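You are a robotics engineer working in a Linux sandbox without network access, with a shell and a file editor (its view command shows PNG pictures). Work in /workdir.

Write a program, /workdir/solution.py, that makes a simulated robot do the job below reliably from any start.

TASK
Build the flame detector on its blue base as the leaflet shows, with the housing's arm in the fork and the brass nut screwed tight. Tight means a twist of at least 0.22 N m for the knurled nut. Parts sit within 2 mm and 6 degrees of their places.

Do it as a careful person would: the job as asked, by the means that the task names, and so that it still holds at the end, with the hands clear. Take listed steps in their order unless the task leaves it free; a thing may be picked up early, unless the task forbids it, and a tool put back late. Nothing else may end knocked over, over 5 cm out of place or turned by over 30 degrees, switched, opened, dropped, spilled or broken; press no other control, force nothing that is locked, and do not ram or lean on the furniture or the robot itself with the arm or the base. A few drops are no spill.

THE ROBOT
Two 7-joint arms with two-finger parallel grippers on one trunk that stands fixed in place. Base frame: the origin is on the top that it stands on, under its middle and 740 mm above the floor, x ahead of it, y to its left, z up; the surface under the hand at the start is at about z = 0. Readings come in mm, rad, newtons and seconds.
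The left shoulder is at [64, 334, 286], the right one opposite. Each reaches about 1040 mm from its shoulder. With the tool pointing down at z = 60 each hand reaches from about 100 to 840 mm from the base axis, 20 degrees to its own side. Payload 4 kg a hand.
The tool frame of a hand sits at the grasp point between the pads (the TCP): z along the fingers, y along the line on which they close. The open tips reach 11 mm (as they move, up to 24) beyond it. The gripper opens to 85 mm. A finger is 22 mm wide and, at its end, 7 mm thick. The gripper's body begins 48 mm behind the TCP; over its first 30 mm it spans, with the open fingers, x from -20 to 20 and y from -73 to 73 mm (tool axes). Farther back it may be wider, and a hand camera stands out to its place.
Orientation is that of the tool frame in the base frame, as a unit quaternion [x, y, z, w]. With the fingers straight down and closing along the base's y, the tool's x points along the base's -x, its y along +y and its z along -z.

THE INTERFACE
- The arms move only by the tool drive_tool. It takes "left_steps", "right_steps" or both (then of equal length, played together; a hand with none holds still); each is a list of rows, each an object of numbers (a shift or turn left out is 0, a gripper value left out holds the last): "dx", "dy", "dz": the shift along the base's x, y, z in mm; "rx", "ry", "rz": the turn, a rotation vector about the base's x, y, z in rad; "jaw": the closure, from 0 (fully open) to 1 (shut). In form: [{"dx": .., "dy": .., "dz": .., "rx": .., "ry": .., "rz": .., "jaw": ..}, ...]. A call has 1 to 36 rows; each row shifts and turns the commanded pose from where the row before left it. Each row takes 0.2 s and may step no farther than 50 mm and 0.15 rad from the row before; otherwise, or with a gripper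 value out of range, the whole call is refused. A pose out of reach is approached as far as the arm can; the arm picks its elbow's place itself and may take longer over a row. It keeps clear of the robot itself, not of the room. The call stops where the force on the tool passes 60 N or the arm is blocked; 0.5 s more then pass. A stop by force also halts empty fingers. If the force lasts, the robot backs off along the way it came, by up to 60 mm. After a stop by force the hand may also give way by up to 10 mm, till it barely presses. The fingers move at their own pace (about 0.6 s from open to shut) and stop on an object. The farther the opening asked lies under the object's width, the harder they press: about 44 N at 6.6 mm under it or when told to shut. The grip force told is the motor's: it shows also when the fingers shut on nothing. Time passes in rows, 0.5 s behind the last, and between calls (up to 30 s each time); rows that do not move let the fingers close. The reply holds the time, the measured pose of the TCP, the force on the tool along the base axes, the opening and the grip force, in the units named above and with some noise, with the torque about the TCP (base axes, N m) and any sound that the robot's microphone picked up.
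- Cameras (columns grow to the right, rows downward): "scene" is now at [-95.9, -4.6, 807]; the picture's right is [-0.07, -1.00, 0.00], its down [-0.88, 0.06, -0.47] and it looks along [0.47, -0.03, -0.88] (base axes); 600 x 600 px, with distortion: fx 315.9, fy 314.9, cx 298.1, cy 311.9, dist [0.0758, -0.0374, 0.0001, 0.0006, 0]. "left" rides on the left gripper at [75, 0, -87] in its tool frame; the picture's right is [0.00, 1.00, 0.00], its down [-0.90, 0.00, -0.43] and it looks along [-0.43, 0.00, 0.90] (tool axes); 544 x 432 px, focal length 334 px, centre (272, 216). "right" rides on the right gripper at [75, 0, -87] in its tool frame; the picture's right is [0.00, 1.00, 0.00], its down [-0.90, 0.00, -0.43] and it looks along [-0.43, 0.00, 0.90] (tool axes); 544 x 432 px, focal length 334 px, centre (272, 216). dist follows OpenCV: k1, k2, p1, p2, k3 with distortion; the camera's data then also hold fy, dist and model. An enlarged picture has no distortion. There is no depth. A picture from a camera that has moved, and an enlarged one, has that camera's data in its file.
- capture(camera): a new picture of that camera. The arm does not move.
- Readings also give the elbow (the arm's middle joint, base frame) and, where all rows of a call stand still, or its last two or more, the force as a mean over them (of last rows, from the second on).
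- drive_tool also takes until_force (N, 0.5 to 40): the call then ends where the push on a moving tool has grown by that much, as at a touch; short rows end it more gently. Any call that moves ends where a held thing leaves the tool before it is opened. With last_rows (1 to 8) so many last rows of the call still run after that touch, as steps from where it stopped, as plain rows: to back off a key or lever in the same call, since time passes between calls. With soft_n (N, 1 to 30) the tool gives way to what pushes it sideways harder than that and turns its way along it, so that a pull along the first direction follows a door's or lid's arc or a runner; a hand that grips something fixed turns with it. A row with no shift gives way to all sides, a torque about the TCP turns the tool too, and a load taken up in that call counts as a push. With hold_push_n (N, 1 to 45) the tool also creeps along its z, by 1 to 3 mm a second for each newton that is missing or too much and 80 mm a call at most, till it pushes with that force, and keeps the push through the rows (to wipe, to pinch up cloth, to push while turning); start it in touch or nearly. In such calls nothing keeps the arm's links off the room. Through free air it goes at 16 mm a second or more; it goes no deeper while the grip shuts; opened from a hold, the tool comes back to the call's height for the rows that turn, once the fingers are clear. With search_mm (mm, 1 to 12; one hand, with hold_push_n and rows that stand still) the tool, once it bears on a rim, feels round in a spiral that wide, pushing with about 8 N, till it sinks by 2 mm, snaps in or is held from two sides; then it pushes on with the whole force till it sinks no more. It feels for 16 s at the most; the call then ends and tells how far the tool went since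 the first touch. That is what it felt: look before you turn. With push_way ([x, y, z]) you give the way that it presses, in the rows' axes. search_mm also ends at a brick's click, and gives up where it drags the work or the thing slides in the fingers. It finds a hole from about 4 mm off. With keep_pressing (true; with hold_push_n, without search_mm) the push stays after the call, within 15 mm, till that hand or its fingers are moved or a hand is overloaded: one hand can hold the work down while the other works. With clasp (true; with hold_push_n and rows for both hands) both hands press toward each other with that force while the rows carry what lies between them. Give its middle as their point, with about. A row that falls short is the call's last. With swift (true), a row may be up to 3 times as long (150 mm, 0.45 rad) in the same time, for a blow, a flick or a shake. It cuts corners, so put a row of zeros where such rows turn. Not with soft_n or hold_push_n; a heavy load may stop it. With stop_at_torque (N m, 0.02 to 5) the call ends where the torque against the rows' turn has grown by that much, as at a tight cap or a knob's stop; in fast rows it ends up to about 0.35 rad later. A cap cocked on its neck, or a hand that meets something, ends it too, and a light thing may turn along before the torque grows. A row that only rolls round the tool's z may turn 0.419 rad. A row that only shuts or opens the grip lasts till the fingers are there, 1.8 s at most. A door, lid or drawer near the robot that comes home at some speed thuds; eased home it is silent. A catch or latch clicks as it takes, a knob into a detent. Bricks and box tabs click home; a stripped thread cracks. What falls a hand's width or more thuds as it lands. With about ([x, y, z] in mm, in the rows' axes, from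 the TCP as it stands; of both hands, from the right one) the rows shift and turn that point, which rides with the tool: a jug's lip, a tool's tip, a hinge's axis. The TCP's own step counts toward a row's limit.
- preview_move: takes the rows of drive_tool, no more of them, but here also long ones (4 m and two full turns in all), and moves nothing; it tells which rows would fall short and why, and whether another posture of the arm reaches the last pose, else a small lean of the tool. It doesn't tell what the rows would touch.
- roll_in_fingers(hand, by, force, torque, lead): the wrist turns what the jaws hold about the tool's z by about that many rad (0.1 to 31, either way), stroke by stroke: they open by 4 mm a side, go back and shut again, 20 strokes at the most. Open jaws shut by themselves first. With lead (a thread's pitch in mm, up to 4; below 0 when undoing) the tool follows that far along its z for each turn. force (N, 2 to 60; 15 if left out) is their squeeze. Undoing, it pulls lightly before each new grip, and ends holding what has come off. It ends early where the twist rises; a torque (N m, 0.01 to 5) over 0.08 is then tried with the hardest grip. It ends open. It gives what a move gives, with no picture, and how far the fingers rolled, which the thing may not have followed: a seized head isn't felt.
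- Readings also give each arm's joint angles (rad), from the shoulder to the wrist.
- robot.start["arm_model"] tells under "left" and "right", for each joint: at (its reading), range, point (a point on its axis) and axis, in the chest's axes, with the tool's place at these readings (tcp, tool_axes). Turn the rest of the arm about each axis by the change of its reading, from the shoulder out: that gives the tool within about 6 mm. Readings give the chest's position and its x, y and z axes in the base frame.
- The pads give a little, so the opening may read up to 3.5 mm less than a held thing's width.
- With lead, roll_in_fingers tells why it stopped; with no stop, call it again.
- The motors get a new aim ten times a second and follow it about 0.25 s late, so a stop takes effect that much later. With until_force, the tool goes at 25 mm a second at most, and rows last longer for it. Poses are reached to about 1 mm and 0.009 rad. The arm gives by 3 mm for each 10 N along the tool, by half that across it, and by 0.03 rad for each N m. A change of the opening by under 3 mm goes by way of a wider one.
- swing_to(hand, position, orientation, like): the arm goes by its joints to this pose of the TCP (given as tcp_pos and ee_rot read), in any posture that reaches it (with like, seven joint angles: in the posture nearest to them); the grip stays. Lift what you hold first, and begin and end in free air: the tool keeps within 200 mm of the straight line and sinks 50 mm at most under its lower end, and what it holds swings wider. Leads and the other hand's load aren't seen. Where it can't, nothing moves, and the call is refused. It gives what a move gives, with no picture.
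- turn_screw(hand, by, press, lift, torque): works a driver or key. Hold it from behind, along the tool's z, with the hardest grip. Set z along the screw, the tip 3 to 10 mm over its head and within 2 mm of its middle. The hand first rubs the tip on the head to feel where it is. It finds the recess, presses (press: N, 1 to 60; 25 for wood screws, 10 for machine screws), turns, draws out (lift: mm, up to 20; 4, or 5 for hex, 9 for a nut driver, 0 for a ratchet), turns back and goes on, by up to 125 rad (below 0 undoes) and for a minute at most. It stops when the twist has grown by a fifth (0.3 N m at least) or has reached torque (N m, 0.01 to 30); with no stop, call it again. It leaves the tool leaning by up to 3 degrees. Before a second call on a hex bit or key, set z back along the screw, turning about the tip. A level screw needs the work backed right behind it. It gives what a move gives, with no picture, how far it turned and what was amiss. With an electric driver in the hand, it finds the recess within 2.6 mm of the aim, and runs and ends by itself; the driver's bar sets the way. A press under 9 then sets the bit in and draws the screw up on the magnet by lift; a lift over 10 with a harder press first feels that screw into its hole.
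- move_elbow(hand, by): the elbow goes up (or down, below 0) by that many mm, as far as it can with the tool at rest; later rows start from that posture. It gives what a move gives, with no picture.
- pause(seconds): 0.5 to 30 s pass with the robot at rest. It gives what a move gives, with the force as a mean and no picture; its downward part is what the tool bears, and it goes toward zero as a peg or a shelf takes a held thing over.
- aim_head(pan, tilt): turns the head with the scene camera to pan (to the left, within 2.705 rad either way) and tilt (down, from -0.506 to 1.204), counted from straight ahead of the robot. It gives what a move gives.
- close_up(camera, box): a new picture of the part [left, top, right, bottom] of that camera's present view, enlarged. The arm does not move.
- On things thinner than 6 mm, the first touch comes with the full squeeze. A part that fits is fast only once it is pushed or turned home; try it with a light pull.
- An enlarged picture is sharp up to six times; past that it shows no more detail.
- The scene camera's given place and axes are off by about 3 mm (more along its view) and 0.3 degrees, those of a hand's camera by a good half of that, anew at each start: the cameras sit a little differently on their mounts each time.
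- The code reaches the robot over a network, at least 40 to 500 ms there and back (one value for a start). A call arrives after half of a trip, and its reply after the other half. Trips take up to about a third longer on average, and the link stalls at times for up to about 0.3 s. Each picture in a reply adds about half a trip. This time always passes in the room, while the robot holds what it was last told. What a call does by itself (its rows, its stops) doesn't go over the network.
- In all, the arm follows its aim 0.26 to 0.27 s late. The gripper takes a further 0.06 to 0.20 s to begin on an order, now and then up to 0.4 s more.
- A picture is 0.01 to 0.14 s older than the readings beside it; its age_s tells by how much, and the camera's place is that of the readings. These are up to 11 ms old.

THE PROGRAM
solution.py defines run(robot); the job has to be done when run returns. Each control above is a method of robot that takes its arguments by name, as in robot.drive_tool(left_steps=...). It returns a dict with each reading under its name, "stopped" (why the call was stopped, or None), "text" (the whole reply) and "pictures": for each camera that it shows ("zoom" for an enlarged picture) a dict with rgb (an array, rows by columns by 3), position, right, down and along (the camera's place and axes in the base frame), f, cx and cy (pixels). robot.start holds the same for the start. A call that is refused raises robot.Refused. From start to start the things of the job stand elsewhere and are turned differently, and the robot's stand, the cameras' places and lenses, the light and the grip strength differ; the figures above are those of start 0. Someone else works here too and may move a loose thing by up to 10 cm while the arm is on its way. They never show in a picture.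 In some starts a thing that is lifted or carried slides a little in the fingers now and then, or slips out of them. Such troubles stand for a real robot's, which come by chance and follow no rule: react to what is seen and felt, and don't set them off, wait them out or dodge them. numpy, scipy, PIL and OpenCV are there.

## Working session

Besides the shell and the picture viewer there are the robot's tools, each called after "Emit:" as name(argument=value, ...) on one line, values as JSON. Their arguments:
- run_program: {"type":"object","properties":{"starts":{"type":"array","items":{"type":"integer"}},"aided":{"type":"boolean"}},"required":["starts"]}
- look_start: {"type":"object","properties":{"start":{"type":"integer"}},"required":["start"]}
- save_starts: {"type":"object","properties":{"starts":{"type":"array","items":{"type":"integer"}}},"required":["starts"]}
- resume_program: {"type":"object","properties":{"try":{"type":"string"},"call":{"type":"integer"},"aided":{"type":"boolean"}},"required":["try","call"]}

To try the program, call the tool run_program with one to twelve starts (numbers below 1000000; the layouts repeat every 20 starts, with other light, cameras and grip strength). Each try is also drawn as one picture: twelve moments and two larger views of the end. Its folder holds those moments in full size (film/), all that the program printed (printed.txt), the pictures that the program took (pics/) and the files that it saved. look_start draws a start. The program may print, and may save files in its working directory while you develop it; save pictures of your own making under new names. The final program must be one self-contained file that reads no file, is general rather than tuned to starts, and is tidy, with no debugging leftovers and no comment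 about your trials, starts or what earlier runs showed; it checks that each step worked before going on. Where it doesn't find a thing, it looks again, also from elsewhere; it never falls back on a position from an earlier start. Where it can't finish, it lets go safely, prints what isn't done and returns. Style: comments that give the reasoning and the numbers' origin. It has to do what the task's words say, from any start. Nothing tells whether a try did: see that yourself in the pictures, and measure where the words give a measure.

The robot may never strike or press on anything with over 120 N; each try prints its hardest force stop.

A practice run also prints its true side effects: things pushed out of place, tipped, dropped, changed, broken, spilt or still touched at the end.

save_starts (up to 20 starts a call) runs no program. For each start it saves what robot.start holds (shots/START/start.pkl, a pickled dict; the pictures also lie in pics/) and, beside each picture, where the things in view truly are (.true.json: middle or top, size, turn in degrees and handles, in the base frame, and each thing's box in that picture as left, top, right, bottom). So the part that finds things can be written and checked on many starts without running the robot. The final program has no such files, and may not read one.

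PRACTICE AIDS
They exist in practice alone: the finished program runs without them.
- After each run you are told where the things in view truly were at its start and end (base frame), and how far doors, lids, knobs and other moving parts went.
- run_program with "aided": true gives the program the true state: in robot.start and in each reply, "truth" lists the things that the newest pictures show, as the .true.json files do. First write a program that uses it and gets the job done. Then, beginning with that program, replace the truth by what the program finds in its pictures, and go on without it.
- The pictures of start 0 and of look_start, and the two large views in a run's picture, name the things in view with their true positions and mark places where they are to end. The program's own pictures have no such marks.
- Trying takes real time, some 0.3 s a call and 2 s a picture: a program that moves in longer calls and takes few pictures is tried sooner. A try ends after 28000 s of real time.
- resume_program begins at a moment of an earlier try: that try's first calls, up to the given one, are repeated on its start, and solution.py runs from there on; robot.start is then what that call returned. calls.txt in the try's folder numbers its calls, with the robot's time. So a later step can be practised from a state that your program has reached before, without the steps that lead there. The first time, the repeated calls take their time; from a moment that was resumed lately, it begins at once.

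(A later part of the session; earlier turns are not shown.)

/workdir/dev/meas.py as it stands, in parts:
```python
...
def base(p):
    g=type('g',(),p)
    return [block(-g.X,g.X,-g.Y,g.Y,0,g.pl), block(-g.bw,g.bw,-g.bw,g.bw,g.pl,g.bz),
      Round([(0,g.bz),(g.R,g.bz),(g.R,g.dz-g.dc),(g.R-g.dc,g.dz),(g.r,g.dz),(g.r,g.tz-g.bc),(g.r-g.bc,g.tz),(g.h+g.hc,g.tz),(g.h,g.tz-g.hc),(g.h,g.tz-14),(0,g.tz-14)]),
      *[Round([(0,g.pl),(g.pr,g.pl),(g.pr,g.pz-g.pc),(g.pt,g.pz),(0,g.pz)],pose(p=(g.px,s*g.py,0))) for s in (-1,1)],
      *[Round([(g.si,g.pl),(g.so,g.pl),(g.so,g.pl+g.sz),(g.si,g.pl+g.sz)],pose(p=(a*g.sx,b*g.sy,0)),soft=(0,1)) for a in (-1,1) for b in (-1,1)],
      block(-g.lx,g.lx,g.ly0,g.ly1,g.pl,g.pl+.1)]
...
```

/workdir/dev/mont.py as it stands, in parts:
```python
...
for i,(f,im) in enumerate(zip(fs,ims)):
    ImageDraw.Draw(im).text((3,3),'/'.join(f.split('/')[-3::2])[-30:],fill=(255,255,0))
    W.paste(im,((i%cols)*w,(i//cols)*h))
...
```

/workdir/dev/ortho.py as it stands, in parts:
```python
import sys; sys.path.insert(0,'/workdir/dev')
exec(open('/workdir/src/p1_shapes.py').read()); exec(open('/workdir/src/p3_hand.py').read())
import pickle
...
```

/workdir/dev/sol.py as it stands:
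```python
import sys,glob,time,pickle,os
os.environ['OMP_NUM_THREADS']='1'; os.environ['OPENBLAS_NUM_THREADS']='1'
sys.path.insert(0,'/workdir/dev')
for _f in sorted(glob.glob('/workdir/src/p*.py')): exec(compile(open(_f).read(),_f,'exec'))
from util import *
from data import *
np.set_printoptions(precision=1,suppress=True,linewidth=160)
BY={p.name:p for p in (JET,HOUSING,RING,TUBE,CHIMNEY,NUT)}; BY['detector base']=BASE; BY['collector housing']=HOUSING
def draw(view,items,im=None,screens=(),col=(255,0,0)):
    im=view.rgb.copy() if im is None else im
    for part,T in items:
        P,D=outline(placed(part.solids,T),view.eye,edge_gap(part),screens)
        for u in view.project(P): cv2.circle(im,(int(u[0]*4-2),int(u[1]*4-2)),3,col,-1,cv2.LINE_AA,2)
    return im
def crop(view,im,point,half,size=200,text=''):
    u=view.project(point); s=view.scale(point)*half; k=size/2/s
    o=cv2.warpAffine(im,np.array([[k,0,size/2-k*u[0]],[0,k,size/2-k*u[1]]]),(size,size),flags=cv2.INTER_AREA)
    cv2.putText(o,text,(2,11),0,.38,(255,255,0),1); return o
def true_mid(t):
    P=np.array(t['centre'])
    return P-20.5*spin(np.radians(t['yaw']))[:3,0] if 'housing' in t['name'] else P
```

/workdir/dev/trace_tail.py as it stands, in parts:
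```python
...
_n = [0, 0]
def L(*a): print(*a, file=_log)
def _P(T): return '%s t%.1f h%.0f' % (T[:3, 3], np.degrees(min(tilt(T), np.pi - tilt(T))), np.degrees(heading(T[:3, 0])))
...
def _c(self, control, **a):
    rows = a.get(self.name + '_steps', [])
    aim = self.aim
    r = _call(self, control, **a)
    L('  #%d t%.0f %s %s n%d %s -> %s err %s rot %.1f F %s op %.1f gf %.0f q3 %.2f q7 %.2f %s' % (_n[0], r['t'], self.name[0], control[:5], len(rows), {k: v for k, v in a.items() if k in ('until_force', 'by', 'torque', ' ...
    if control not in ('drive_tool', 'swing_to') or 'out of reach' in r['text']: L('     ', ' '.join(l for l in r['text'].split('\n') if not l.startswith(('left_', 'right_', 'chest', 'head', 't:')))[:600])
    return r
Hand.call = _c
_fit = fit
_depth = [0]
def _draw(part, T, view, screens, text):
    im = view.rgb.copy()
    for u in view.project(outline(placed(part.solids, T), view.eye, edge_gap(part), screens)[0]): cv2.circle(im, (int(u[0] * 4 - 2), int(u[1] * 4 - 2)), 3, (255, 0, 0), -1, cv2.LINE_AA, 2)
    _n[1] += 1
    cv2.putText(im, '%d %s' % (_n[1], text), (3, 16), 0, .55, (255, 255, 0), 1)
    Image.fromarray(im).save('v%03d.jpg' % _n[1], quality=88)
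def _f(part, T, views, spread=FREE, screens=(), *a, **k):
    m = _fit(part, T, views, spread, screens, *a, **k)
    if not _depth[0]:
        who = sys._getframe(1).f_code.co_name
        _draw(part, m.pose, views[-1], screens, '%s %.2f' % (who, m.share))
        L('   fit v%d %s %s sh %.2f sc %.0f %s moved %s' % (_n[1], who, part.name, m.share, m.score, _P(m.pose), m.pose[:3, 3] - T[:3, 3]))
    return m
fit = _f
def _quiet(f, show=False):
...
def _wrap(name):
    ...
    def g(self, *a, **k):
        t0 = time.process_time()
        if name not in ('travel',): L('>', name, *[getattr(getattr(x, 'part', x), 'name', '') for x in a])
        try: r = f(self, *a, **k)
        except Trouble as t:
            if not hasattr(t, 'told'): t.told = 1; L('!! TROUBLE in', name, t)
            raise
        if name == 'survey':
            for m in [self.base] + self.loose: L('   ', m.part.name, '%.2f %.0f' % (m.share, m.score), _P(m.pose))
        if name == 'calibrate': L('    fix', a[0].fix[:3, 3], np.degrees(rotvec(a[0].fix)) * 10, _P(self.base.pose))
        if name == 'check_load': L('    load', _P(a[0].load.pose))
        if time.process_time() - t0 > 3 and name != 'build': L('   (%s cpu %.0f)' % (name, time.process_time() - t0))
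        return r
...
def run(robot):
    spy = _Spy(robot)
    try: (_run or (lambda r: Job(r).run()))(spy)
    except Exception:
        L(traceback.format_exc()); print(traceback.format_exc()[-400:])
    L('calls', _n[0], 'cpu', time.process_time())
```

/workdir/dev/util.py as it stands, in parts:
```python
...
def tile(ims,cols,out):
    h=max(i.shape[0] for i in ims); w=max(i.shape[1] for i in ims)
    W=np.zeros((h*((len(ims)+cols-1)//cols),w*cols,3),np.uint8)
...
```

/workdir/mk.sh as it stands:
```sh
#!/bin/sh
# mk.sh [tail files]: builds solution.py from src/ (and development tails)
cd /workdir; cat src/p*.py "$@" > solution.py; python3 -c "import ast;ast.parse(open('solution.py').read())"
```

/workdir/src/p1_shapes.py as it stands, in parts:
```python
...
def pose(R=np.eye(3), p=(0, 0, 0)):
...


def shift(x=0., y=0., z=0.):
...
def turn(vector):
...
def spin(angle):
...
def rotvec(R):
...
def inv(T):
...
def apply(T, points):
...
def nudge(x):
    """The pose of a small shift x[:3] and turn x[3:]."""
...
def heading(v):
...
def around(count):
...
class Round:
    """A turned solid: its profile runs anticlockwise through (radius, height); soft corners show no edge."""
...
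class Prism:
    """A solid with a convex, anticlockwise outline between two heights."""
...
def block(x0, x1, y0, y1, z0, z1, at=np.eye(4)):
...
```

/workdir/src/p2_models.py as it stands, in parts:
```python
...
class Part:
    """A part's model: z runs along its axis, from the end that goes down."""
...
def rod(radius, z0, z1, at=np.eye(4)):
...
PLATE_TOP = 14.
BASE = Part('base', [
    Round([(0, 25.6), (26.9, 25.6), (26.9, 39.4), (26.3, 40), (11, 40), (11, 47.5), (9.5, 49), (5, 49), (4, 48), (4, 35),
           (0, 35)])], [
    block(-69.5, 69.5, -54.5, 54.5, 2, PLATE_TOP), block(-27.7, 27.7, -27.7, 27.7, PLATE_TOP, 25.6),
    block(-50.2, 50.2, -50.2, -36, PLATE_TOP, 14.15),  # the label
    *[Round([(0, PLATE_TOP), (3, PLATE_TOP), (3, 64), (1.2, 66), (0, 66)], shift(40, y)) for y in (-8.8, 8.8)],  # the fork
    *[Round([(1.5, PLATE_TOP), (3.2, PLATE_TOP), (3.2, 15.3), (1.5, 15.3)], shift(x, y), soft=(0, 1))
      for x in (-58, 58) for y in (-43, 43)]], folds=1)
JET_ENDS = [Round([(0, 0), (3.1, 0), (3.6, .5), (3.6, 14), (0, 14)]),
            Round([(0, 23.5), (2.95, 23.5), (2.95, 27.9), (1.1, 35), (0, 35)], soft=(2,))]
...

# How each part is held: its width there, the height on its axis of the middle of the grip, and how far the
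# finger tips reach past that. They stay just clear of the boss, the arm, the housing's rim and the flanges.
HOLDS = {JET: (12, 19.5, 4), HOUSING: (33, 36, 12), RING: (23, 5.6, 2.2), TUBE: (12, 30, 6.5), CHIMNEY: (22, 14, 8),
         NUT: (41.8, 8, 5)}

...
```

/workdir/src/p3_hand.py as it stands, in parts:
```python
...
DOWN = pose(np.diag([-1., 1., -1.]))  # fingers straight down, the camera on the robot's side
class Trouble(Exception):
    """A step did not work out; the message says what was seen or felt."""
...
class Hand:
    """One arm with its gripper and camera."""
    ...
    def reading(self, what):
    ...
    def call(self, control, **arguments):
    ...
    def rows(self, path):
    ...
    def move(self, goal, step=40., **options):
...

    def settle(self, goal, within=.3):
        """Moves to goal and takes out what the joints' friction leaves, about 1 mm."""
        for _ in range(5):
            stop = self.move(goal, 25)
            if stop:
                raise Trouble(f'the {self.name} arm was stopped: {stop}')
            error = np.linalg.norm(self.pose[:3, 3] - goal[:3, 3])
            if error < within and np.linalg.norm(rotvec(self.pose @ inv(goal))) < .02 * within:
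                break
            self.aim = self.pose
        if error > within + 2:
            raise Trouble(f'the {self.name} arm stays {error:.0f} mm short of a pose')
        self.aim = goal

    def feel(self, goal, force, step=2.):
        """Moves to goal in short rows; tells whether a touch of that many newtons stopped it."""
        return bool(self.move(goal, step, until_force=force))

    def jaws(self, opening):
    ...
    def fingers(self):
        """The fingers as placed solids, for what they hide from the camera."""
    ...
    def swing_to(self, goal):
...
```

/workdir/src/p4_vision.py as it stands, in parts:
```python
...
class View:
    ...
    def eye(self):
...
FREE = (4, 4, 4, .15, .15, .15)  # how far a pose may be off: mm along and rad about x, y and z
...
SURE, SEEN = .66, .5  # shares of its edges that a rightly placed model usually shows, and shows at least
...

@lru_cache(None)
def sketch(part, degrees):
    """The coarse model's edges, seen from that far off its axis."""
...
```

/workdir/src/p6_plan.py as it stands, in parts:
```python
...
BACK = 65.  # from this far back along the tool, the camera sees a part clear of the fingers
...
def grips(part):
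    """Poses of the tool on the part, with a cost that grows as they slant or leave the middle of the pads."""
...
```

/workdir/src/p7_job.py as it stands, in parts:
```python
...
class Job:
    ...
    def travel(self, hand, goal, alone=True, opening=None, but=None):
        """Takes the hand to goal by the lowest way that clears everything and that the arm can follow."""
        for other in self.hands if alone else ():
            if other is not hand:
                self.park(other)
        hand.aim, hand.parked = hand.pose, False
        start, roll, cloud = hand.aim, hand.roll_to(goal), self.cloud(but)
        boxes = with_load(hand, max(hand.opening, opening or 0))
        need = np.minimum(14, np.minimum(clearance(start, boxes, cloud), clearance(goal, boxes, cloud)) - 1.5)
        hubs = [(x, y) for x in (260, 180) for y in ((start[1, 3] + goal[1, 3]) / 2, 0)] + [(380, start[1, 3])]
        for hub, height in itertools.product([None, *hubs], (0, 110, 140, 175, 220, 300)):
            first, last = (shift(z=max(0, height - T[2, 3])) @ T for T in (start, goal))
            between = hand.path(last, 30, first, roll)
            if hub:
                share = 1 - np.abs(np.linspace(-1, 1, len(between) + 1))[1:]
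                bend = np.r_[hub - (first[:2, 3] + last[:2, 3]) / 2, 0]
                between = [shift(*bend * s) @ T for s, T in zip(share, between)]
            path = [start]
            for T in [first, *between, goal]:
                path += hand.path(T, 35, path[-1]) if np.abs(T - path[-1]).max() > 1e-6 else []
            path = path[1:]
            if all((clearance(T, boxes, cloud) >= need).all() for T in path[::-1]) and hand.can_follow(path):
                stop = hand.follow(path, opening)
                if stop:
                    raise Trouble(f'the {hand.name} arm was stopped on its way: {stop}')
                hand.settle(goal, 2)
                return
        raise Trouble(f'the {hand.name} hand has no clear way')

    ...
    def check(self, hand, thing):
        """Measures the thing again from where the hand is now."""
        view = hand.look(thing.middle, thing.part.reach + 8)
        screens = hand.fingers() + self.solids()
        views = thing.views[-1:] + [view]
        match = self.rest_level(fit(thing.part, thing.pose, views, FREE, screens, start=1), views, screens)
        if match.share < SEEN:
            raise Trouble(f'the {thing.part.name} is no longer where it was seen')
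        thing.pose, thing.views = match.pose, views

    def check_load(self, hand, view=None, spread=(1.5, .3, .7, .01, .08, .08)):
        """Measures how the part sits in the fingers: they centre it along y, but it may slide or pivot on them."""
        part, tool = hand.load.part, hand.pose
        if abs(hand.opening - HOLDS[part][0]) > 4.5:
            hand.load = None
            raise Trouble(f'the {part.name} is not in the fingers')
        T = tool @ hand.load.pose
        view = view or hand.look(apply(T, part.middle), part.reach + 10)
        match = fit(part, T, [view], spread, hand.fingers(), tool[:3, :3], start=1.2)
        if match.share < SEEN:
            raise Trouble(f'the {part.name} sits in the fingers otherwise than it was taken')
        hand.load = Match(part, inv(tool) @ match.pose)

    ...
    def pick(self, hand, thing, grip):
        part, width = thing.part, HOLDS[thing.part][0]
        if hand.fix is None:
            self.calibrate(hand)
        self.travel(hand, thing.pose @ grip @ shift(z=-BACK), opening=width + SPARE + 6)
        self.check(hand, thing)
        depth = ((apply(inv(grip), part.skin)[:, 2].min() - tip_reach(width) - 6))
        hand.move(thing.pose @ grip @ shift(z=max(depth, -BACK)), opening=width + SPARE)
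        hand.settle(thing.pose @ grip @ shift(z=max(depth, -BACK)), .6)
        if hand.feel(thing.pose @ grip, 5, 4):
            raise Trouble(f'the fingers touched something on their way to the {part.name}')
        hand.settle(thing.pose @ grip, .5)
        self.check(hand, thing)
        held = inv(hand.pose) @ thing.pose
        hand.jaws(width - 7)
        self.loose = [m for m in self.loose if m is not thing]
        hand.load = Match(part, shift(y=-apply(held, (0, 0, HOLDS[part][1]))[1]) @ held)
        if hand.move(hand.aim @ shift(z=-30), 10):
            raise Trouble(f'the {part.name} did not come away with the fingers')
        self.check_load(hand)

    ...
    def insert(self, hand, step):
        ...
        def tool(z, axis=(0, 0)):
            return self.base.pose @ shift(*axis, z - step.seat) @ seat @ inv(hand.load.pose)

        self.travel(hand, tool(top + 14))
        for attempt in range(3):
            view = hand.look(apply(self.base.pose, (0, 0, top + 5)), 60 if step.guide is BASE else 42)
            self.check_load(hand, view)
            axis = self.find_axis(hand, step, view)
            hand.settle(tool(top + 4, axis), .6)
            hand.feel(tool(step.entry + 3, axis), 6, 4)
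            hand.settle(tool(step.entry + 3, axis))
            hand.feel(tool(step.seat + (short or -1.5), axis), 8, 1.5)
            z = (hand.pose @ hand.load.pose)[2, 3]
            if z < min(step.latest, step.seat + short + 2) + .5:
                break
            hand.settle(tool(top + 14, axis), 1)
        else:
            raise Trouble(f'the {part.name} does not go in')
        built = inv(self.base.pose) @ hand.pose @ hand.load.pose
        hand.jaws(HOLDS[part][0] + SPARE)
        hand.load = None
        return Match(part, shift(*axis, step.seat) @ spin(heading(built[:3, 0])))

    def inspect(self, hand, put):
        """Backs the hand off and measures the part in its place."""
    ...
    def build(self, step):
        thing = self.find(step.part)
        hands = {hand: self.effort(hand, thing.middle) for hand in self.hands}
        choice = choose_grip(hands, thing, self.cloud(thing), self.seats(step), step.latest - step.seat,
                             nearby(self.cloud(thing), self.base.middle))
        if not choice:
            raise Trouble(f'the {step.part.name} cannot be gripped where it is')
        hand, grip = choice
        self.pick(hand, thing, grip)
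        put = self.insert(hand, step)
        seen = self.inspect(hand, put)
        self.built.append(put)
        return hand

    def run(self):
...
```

View /workdir/m.png

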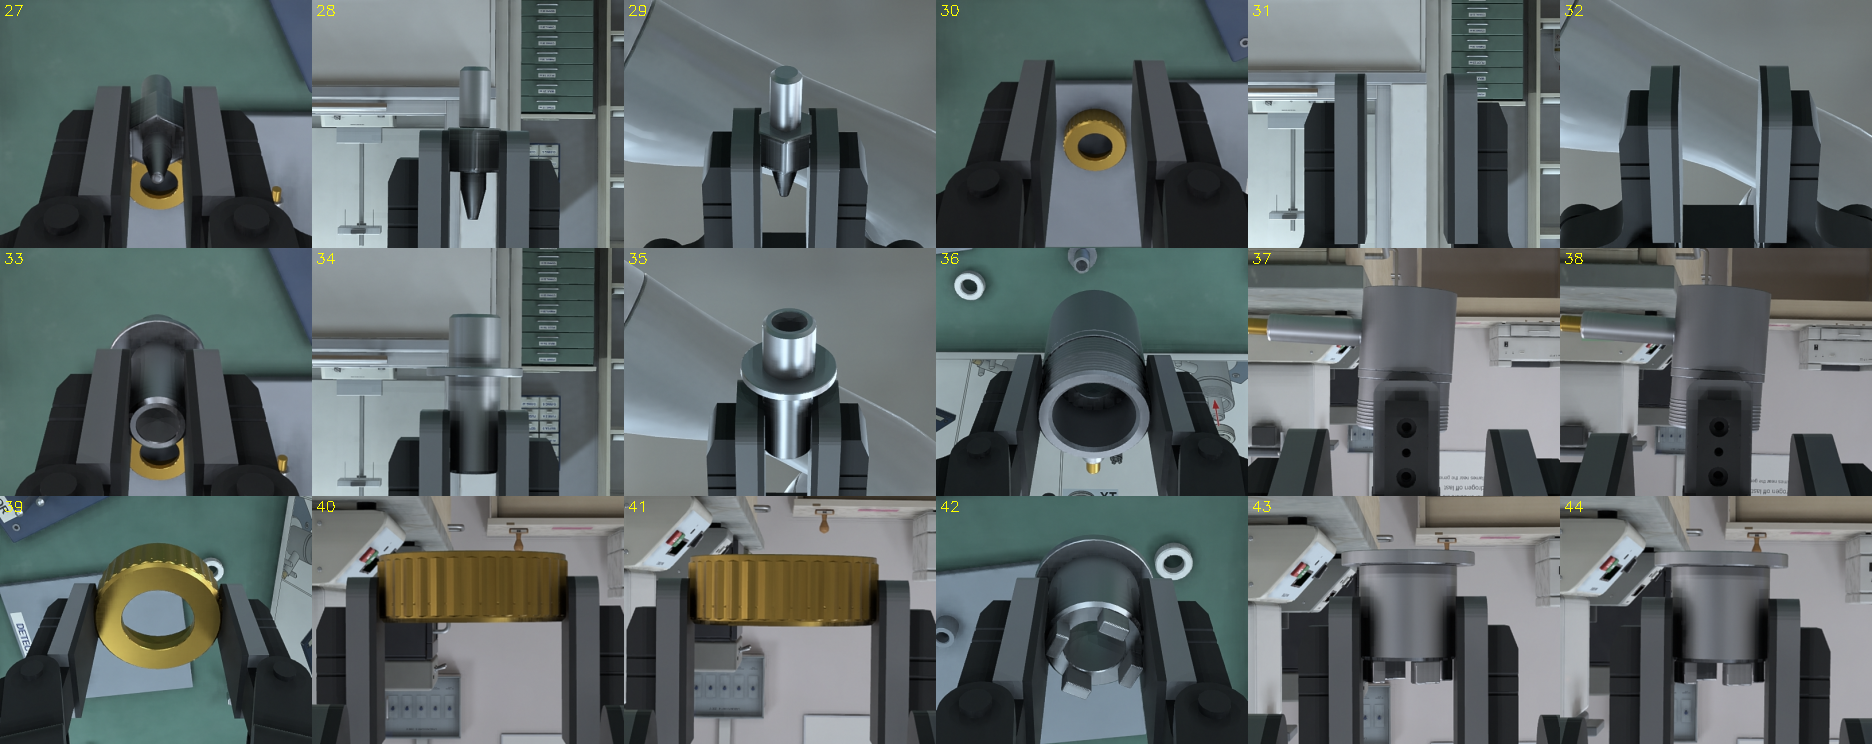

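```bash
cd /workdir; python3 - <<'E'
s=open('src/p2_models.py').read()
a=s.index("JET_ENDS ="); b=s.index("# How each part is held")
s=s[:a]+'''JET_ENDS = [Round([(0, 0), (3.1, 0), (3.6, .6), (3.6, 13.8), (0, 13.8)]),
            Round([(0, 23.5), (2.92, 23.5), (2.92, 27.9), (1.08, 34.4), (0, 34.4)], soft=(2,))]
JET = Part('flame jet', JET_ENDS, [Prism([(6.88 * np.cos(a), 6.88 * np.sin(a)) for a in around(6) + np.pi / 6], 13.8, 23.5)],
           folds=6, coarse=[*JET_ENDS, rod(6.5, 13.8, 23.5)])
HOUSING = Part('housing', [
    Round([(12.5, 0), (16.2, 0), (16.95, .8), (16.95, 29.3), (16.2, 30), (16.2, 49), (15.5, 50), (12.9, 50), (11.95, 49),
           (11.95, 32.5), (7, 32.5), (7, 28.6), (11.55, 28.6), (11.55, 1)], soft=(1, 4))], [
    Round([(0, 16.2), (4.95, 16.2), (4.95, 49.5), (2.8, 49.5), (2.8, 57.5), (0, 57.5)],
          pose(turn((0, np.pi / 2, 0)), (0, 0, 17)), soft=(1,))], folds=1)
RING = Part('insulator ring', [
    Round([(7.3, 0), (10.7, 0), (11.5, .8), (11.5, 7.2), (10.7, 8), (7.3, 8), (6.47, 7.2), (6.47, .8)])])
TUBE = Part('collector tube', [
    Round([(4.05, 0), (5.2, 0), (5.94, .8), (5.94, 12.1), (10.93, 12.1), (10.93, 13.8), (5.94, 13.8), (5.94, 35.1),
           (5.2, 36), (4.05, 36)])])
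CHIMNEY = Part('castle chimney', [
    Round([(6.6, 0), (14.92, 0), (14.92, 2.7), (10.95, 2.7), (10.95, 23.1), (10.2, 24), (6.6, 24)])],
    [block(7.1, 9.9, -2.9, 2.9, 24, 29, spin(a)) for a in around(4)], folds=4)
NUT = Part('knurled nut', [
    Round([(17.2, 0), (20.3, 0), (21.15, .8), (21.15, 14.2), (20, 15), (11.75, 15), (11.75, 11.8), (17.2, 11.8)], soft=(1, 3))])

'''+s[b:]
s=s.replace("HOUSING: (33, 36, 12)","HOUSING: (32.5, 40, 8.5)").replace("NUT: (41.8, 8, 5)","NUT: (42, 8, 5)").replace("the boss, the arm, the housing's rim","the boss, the housing's step and rim,")
s=s.replace("(26.9, 39.4), (26.3, 40), (11, 40), (11, 47.5), (9.5, 49), (5, 49), (4, 48), (4, 35),\n           (0, 35)])]","(26.9, 39), (26.1, 40), (11, 40), (11, 47.5), (9.5, 49), (4.9, 49), (4, 48), (4, 20),\n           (0, 20)])]")
s=s.replace("block(-69.5, 69.5, -54.5, 54.5, 2,","block(-69.8, 69.8, -54.7, 54.7, 2,").replace("(3, PLATE_TOP), (3, 64), (1.2, 66), (0, 66)]","(2.95, PLATE_TOP), (2.95, 64), (1.15, 65.7), (0, 65.7)]")
open('src/p2_models.py','w').write(s)
E
python3 dev/t_model.py 1 | grep -v "^\(base\|ring\|chim\|jet\|nut\|tube\) "
cat > dev/exp_step.py <<'E'
def run(robot):
    np.set_printoptions(precision=1,suppress=True,linewidth=200)
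    f=open('log.txt','w')
    state=dict(robot.start); h=Hand(robot,'right',state)
    h.move(shift(-40,0,380-h.pose[2,3])@h.pose); h.swing_to(shift(300,-50,170)@spin(.3)@DOWN)
    def go(rows,tag):
        out=[]; c=np.zeros(3); p0=h.pose[:3,3]
        for r in rows:
            if r=='p': h.call('pause',seconds=1.5)
            else:
                rr=r if isinstance(r,list) else [r]
                h.call('drive_tool',right_steps=[dict(dx=a,dy=b,dz=d) for a,b,d in rr]); c+=np.sum(rr,0)
            out.append('%s%s>%s'%('P' if r=='p' else '',c,h.pose[:3,3]-p0))
        print(tag,' '.join(out).replace('. ',' ').replace('  ',' '),file=f)
    go(['p','p']+[(.4,0,0)]*6+['p']+[(-.4,0,0)]*6+['p'],'x')
    go([(0,.4,0)]*6+['p']+[(0,-.4,0)]*6+['p'],'y')
    go([(0,0,0)]*4,'zero')
    go([(0,0,-25),'p','p',[(0,0,-2)]*8,'p',[(0,0,25)],[(0,0,0)]*4,[(0,0,-25),(0,0,0),(0,0,0),(0,0,0)],[(0,0,25)],[(0,0,-20),(0,0,-3),(0,0,-1),(0,0,-.5),(0,0,-.5)],'p'],'z')
    go([[(2,2,0),(-2,-2,0)],[(-2,-2,0),(2,2,0)],[(2,0,0),(0,0,0),(-3.5,0,0),(0,0,0),(2.5,0,0),(0,0,0),(-1.5,0,0),(0,0,0),(.5,0,0)],'p'],'wiggle')
E
./mk.sh dev/exp_step.py
```

```text
castle chimney 15 median [0.23 0.8  0.13 0.17] sd [0.32 0.02 0.33 0.11]
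collector tube 16 median [ -0.06   0.8  -14.8    0.2 ] sd [  0.67   0.02 100.05   0.2 ]
fix 40 median [-0.83  0.76] sd [1.88 0.05]
flame jet 19 median [0.68 0.77 0.46 0.34] sd [1.36 0.05 1.3  0.15]
housing 18 median [0.48 0.69 0.05 0.15] sd [0.33 0.04 2.86 0.09]
insulator ring 35 median [  0.29   0.83 -12.35   0.35] sd [  0.35   0.05 100.65   0.16]
knurled nut 15 median [ 0.35  0.87 78.46  0.23] sd [  0.2    0.04 103.55   0.12]
chimney 0 ring 6.6 0.0 d [0.31 0.35] 0.84
chimney 0 ring 6.6 24.0 d [ 0.04 -0.03] 0.79
chimney 0 ring 10.2 24.0 d [0.04 0.21] 0.81
chimney 0 ring 10.95 2.7 d [-0.01  0.41] 0.74
chimney 0 ring 10.95 23.1 d [-0.02 -0.12] 0.72
chimney 0 ring 14.92 0.0 d [-0.02 -0.2 ] 0.69
chimney 0 ring 14.92 2.7 d [ 0.03 -0.03] 0.89
chimney 0 wall 10.9 13.0 d [0.02 0.  ] 0.89
housing 0 ring 7.0 28.6 d [0.23 0.55] 0.44
housing 0 ring 7.0 32.5 d [0.06 0.08] 0.55
housing 0 ring 11.55 1.0 d [0.16 0.14] 0.64
housing 0 ring 11.95 32.5 d [0.06 0.19] 0.53
housing 0 ring 11.95 49.0 d [-0.04  0.03] 0.76
housing 0 ring 12.9 50.0 d [-0.   0.2] 0.74
housing 0 ring 15.5 50.0 d [ 0.04 -0.02] 0.79
housing 0 ring 16.2 49.0 d [-0.07 -0.19] 0.52
housing 0 ring 16.95 0.8 d [0.07 0.23] 0.77
housing 0 ring 16.95 29.3 d [ 0.16 -0.25] 0.39
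housing 0 wall 16.2 40.0 d [ 0.45 -0.  ] 0.51
housing 0 wall 17.0 15.0 d [-0.01 -0.  ] 0.57
housing 1 ring 2.8 57.5 d [-0.24  0.24] 0.48
housing 1 ring 4.95 49.5 d [-0.2   0.15] 0.37
housing 1 wall 2.8 54.0 d [ 0.02 -0.  ] 0.69
housing 1 wall 5.0 33.0 d [-0.01  0.  ] 0.52
```

Emit:
run_program(starts=[12])

```text
start 12: the program ran to its end; ended at 63 s after 51 calls; force stops 0; side effects: none; picture: runs/012_start12/film.png
truly, at the start (base frame, mm): detector base middle [366.0, 46.0, 33.0], turned 2.0 degrees; flame jet middle [325.0, -279.0, 18.0], turned 67.0 degrees; collector housing middle [278.0, 204.0, 33.0], turned -90.0 degrees; insulator ring middle [306.0, -112.0, 4.0], turned 16.0 degrees; collector tube middle [246.0, -203.0, 26.0], turned 37.0 degrees; insulator ring middle [270.0, -280.0, 9.0], turned -16.0 degrees; castle chimney middle [385.0, 177.0, 23.0], turned -151.0 degrees; knurled nut middle [404.0, 349.0, 8.0], turned 132.0 degrees; flame detector leaflet middle [569.0, 1.0, 133.0], turned -92.0 degrees; green wipes box middle [580.0, 385.0, 40.0], turned -82.0 degrees; detector small parts board middle [310.0, -200.0, 11.0], turned -90.0 degrees; detector metal parts board middle [310.0, 200.0, 4.0], turned -90.0 degrees; purple glove carton middle [580.0, -385.0, 35.0], turned -96.0 degrees; centrifuge stop key middle [452.0, 804.0, 166.0], slid to -0.0 (shut 0.0, open 2.0)
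truly, at the end (base frame, mm): detector base middle [366.0, 46.0, 33.0], turned 2.0 degrees; flame jet middle [325.0, -279.0, 18.0], turned 67.0 degrees; collector housing middle [278.0, 204.0, 33.0], turned -90.0 degrees; insulator ring middle [306.0, -112.0, 4.0], turned 16.0 degrees; collector tube middle [246.0, -203.0, 26.0], turned 37.0 degrees; insulator ring middle [270.0, -280.0, 9.0], turned -16.0 degrees; castle chimney middle [385.0, 177.0, 23.0], turned -151.0 degrees; knurled nut middle [404.0, 349.0, 8.0], turned 132.0 degrees; detector small parts board middle [310.0, -200.0, 11.0], turned -90.0 degrees; green wipes box middle [580.0, 385.0, 40.0], turned -82.0 degrees; flame detector leaflet middle [569.0, 1.0, 133.0], turned -92.0 degrees; detector metal parts board middle [310.0, 200.0, 4.0], turned -90.0 degrees; centrifuge stop key middle [452.0, 804.0, 166.0], slid to -0.0 (shut 0.0, open 2.0); purple glove carton middle [580.0, -385.0, 35.0], turned -96.0 degrees
truly, parts that move: centrifuge stop key slides from 0 (shut) to 2 (open) mm: -0 at the start, -0 to -0 on the way, -0 at the end
```

```bash
cd /workdir; cat runs/012_start12/log.txt | sed 's/\[ /[/g; s/ \]/]/g; s/-0\([] ]\)/0\1/g'
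```

```text
x P[0 0 0.]>[0.3 0.1 0.2] P[0 0 0.]>[0.4 0.1 0.2] [0.4 0 0]>[0.3 0.1 0.2] [0.8 0 0]>[0.3 0.1 0.2] [1.2 0 0]>[1.5 0.2 0.1] [1.6 0 0]>[1.3 0.2 0] [2 0 0.]>[1.3 0.2 0.1] [2.4 0 0]>[1.3 0.2 0.1] P[2.4 0 0]>[1.3 0.2 0.1] [2 0 0.]>[1.3 0.2 0.1] [1.6 0 0]>[1.5 0.1 1.3] [1.2 0 0]>[1.6 0.1 -0.1] [0.8 0 0]>[1.7 0.1 0] [0.4 0 0]>[0.4 0 0] [0 0 0.]>[-0.7 0.1 -0.1] P[0 0 0.]>[-0.6 0.1 0]
y [0 0.4 0]>[0.1 1 0.3] [0 0.8 0]>[0 0.9 0.1] [0 1.2 0]>[0 0.9 0.2] [0 1.6 0]>[-0.1 2  0.3] [0 2 0.]>[-0.1 1.8 0.2] [0 2.4 0]>[0.2 3.1 0.2] P[0 2.4 0]>[0.2 2.9 0.1] [0 2 0.]>[1.1 1.8 -0.1] [0 1.6 0]>[1.1 2 0] [0 1.2 0]>[1.1 1 -0.1] [0 0.8 0]>[1.1 1.2 0.1] [0 0.4 0]>[0.9 -0.1 0.1] [0 0 0.]>[1 0.1 0.2] P[0 0 0.]>[0.9 0 0.1]
zero [0 0 0.]>[0.1 0 0] [0 0 0.]>[0 0.1 0] [0 0 0.]>[0 0 0.] [0 0 0.]>[0 0 0.]
z [0  0 -25.]>[-1.3  2.4 -24.1] P[0  0 -25.]>[-1.2  2.2 -23.8] P[0  0 -25.]>[-1.2  2.2 -23.8] [0  0 -41.]>[-0.6  1.2 -41.6] P[0  0 -41.]>[-0.5  1.2 -41.3] [0  0 -16.]>[1.8 -1.4 -16.2] [0  0 -16.]>[1.7 -1.2 -16.3] [0  0 -41.]>[1.3 -1.6 -40.9] [0  0 -16.]>[0.3 -1.5 -16.6] [0  0 -41.]>[0.1 -0.5 -41.6] P[0  0 -41.]>[0.2 -0.5 -41.4]
wiggle [0 0 0.]>[-0.1 -0.1 -0.4] [0 0 0.]>[-0.1 -0.1 -0.4] [0 0 0.]>[0.2 0.9 0.4] P[0 0 0.]>[0.2 0.9 0.3]
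```

```bash
cd /workdir
python3 - <<'E'
s=open('src/p2_models.py').read()
s=s.replace("(16.95, 29.3), (16.2, 30), (16.2, 49), (15.5, 50)","(17, 29.2), (16.55, 30), (16.55, 48.6), (15.5, 50)").replace("(16.95, .8)","(17, .9)").replace("soft=(1, 4))], [\n    Round([(0, 16.2)","soft=(1, 4, 5))], [\n    Round([(0, 16.2)").replace("HOUSING: (32.5, 40","HOUSING: (33, 40")
open('src/p2_models.py','w').write(s)
s=open('src/p3_hand.py').read()
a=s.index("    def settle("); b=s.index("    def feel(")
s=s[:a]+'''    def settle(self, goal, across=.5, along=1.):
        """Moves to goal and corrects till it is that near, sideways and in height.

        The joints stick and then jump by about 1 mm, so a move ends up to 2.5 mm off and a full correction overshoots.
        """
        for attempt in range(9):
            error = self.pose[:3, 3] - goal[:3, 3]
            if attempt or np.abs(self.aim - goal).max() < 1e-6:
                slack = 1 + attempt / 8
                if (np.hypot(*error[:2]) < across * slack and abs(error[2]) < along * slack
                        and np.linalg.norm(rotvec(self.pose @ inv(goal))) < max(.012, .01 * across)):
                    return
                self.aim = pose(self.pose[:3, :3], goal[:3, 3] + .75 * error)
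            if stop := self.move(goal, 25):
                raise Trouble(f'the {self.name} arm was stopped: {stop}')
        if np.linalg.norm(error) > across + 2.5:
            raise Trouble(f'the {self.name} arm stays {np.linalg.norm(error):.0f} mm short of a pose')

'''+s[b:]
open('src/p3_hand.py','w').write(s)
s=open('src/p4_vision.py').read()
s=s.replace('''@lru_cache(None)
def sketch''','''def refit(part, T, views, spread=FREE, screens=(), axes=np.eye(3), leaps=(1.5, 1.5, 1.5, .07, .07, .07)):
    """Like fit, but if the match is not sure it also starts from poses that are a leap away from T."""
    best = fit(part, T, views, spread, screens, axes, 1.)
    pivot = pose(axes, apply(T, part.middle))
    for leap in np.vstack([np.zeros(6), np.diag(leaps), -np.diag(leaps)])[np.r_[True, np.tile(leaps, 2) > 0]]:
        if best.share > SURE:
            break
        other = fit(part, pivot @ nudge(leap) @ inv(pivot) @ T, views, spread, screens, axes, .5, T)
        best = max(best, other, key=lambda m: m.score)
    return best


@lru_cache(None)
def sketch''')
open('src/p4_vision.py','w').write(s)
s=open('src/p7_job.py').read()
s=s.replace("hand.settle(goal, 2)","hand.settle(goal, 3, 3)")
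s=s.replace("fit(thing.part, thing.pose, views, FREE, screens, start=1)","refit(thing.part, thing.pose, views, FREE, screens)")
s=s.replace("spread=(1.5, .3, .7, .01, .08, .08)","spread=(1.5, .6, 1, .015, .08, .08)")
s=s.replace("fit(part, T, [view], spread, hand.fingers(), tool[:3, :3], start=1.2)","refit(part, T, [view], spread, hand.fingers(), tool[:3, :3], (1.5, .8, 2, 0, .07, .07 * bool(part.folds)))")
s=s.replace("""        hand.settle(thing.pose @ grip @ shift(z=max(depth, -BACK)), .6)
""","""        hand.settle(thing.pose @ grip @ shift(z=max(depth, -BACK)), 1, 2)
""").replace("hand.settle(thing.pose @ grip, .5)","hand.settle(thing.pose @ grip, .7, .5)").replace("hand.jaws(width - 7)","hand.jaws(width - 9)")
s=s.replace("""            hand.settle(tool(top + 4, axis), .6)
            hand.feel(tool(step.entry + 3, axis), 6, 4)
            hand.settle(tool(step.entry + 3, axis))
""","""            if top > step.entry + 1:
                hand.settle(tool(top + 3, axis), .8)
                hand.feel(tool(step.entry + 2.5, axis), 6, 3)
            hand.settle(tool(step.entry + 2.5, axis), .4)
""").replace("hand.settle(tool(top + 14, axis), 1)","hand.settle(tool(top + 14, axis), 2, 2)")
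s=s.replace('''        seen = self.inspect(hand, put)
        self.built.append(put)
        return hand
''','''        if step.part is NUT:
            self.screw(hand, put)
        seen = self.inspect(hand, put)
        self.built.append(put)
        return hand

    def screw(self, hand, put):
        T = self.base.pose @ put.pose
        seen = self.inspect(hand, put)
        G = shift(*seen.pose[:3, 3]) @ spin(heading(hand.pose[:3, 0]) - np.pi) @ grips(NUT)[0][1]
        hand.move(G @ shift(z=-20), opening=54)
        hand.feel(G, 5, 4)
        hand.settle(G)
        for _ in range(3):
            hand.call('roll_in_fingers', hand=hand.name, by=31, force=15, torque=.3, lead=1.5)
''')
open('src/p7_job.py','w').write(s)
s=open('dev/trace_tail.py').read()
s=s.replace("""    L('  #%d t%.0f""","""    if 'until_force' in a or r['stopped'] or control != 'drive_tool' or (len(rows) == 1 and 'dx' not in rows[0]) or np.abs(self.reading('ft_force')).max() > 4.5: L('  #%d t%.0f""")
s=s.replace("Hand.call = _c","""Hand.call = _c
_settle = Hand.settle
def _s(self, goal, *a):
    n = _n[0]; _settle(self, goal, *a)
    L('  #%d settle x%d %s err %s q3 %.2f q7 %.2f' % (_n[0], _n[0] - n, _P(self.pose), self.pose[:3, 3] - goal[:3, 3], self.reading('joint angles')[2], self.reading('joint angles')[6]))
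Hand.settle = _s""")
s=s.replace("""def _f(part, T, views, spread=FREE, screens=(), *a, **k):
    m = _fit(part, T, views, spread, screens, *a, **k)
    if not _depth[0]:
        who = sys._getframe(1).f_code.co_name
        _draw(part, m.pose, views[-1], screens, '%s %.2f' % (who, m.share))
        L('   fit v%d %s %s sh %.2f sc %.0f %s moved %s' % (_n[1], who, part.name, m.share, m.score, _P(m.pose), m.pose[:3, 3] - T[:3, 3]))
    return m
fit = _f""","""def _traced(_fit):
    def _f(part, T, views, spread=FREE, screens=(), *a, **k):
        _depth[0] += 1
        try: m = _fit(part, T, views, spread, screens, *a, **k)
        finally: _depth[0] -= 1
        who = sys._getframe(1).f_code.co_name
        if not _depth[0] and who != 'rest_level':
            _draw(part, m.pose, views[-1], screens, '%s %.2f' % (who, m.share))
            L('   v%d %s %s sh %.2f %s moved %s' % (_n[1], who, part.name.split()[-1], m.share, _P(m.pose), m.pose[:3, 3] - T[:3, 3]))
        return m
    return _f
fit = _traced(fit); refit = _traced(refit)""")
s=s.replace("if name not in ('travel',):","if name not in ('travel', 'check', 'sight', 'check_load', 'find_axis'):")
s=s.replace("L(traceback.format_exc()); print(traceback.format_exc()[-400:])","tb = ''.join(l for l in traceback.format_exc().splitlines(True) if l.startswith('  File') and ' in g' not in l or not l.startswith(' ')); L(tb); print(tb[-150:])")
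open('dev/trace_tail.py','w').write(s)
s=open('dev/mont.py').read()
s=s.replace("    ImageDraw.Draw(im).text(","    if not f.endswith('jpg'): ImageDraw.Draw(im).text(")
open('dev/mont.py','w').write(s)
E
python3 dev/t_model.py | grep housing; ./mk.sh dev/trace_tail.py
cat > lg.sh <<'E'
#!/bin/sh
# lg.sh RUN [from pattern]: compact log
sed -n "/${2:-.}/,\$p" /workdir/runs/$1*/log.txt | sed 's/\[ */[/g; s/ *\]/]/g; s/  */ /g; s/\. / /g; s/until_force/uf/' | cut -c1-${W:-190}
E
chmod +x lg.sh
```

```text
housing 18 median [0.23 0.74 0.09 0.16] sd [0.28 0.05 1.61 0.08]
```

Emit:
run_program(starts=[12])

```text
start 12: the program ran to its end; ended at 53 s after 25 calls; force stops 0; side effects: none; picture: runs/013_start12/film.png
truly, at the start (base frame, mm): detector base middle [366.0, 46.0, 33.0], turned 2.0 degrees; flame jet middle [325.0, -279.0, 18.0], turned 67.0 degrees; collector housing middle [278.0, 204.0, 33.0], turned -90.0 degrees; insulator ring middle [306.0, -112.0, 4.0], turned 16.0 degrees; collector tube middle [246.0, -203.0, 26.0], turned 37.0 degrees; insulator ring middle [270.0, -280.0, 9.0], turned -16.0 degrees; castle chimney middle [385.0, 177.0, 23.0], turned -151.0 degrees; knurled nut middle [404.0, 349.0, 8.0], turned 132.0 degrees; flame detector leaflet middle [569.0, 1.0, 133.0], turned -92.0 degrees; green wipes box middle [580.0, 385.0, 40.0], turned -82.0 degrees; detector small parts board middle [310.0, -200.0, 11.0], turned -90.0 degrees; detector metal parts board middle [310.0, 200.0, 4.0], turned -90.0 degrees; purple glove carton middle [580.0, -385.0, 35.0], turned -96.0 degrees; centrifuge stop key middle [452.0, 804.0, 166.0], slid to -0.0 (shut 0.0, open 2.0)
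truly, at the end (base frame, mm): detector base middle [366.0, 46.0, 33.0], turned 2.0 degrees; flame jet middle [325.0, -279.0, 18.0], turned 67.0 degrees; collector housing middle [278.0, 204.0, 33.0], turned -90.0 degrees; insulator ring middle [306.0, -112.0, 4.0], turned 16.0 degrees; collector tube middle [246.0, -203.0, 26.0], turned 37.0 degrees; insulator ring middle [270.0, -280.0, 9.0], turned -16.0 degrees; castle chimney middle [385.0, 177.0, 23.0], turned -151.0 degrees; knurled nut middle [404.0, 349.0, 8.0], turned 132.0 degrees; flame detector leaflet middle [569.0, 1.0, 133.0], turned -92.0 degrees; detector metal parts board middle [310.0, 200.0, 4.0], turned -90.0 degrees; detector small parts board middle [310.0, -200.0, 11.0], turned -90.0 degrees; centrifuge stop key middle [452.0, 804.0, 166.0], slid to -0.0 (shut 0.0, open 2.0); green wipes box middle [580.0, 385.0, 40.0], turned -82.0 degrees
truly, parts that move: centrifuge stop key slides from 0 (shut) to 2 (open) mm: -0 at the start, -0 to -0 on the way, -0 at the end
in build
  File "solution.py", line 1193, in find
  File "solution.py", line 1151, in calibrate
<run_path>.Trouble: the base is not where it was seen
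```

```bash
cd /workdir; W=500 ./lg.sh 013 "build housing" | grep -v "settle x0"
```

```text
(no output)
```

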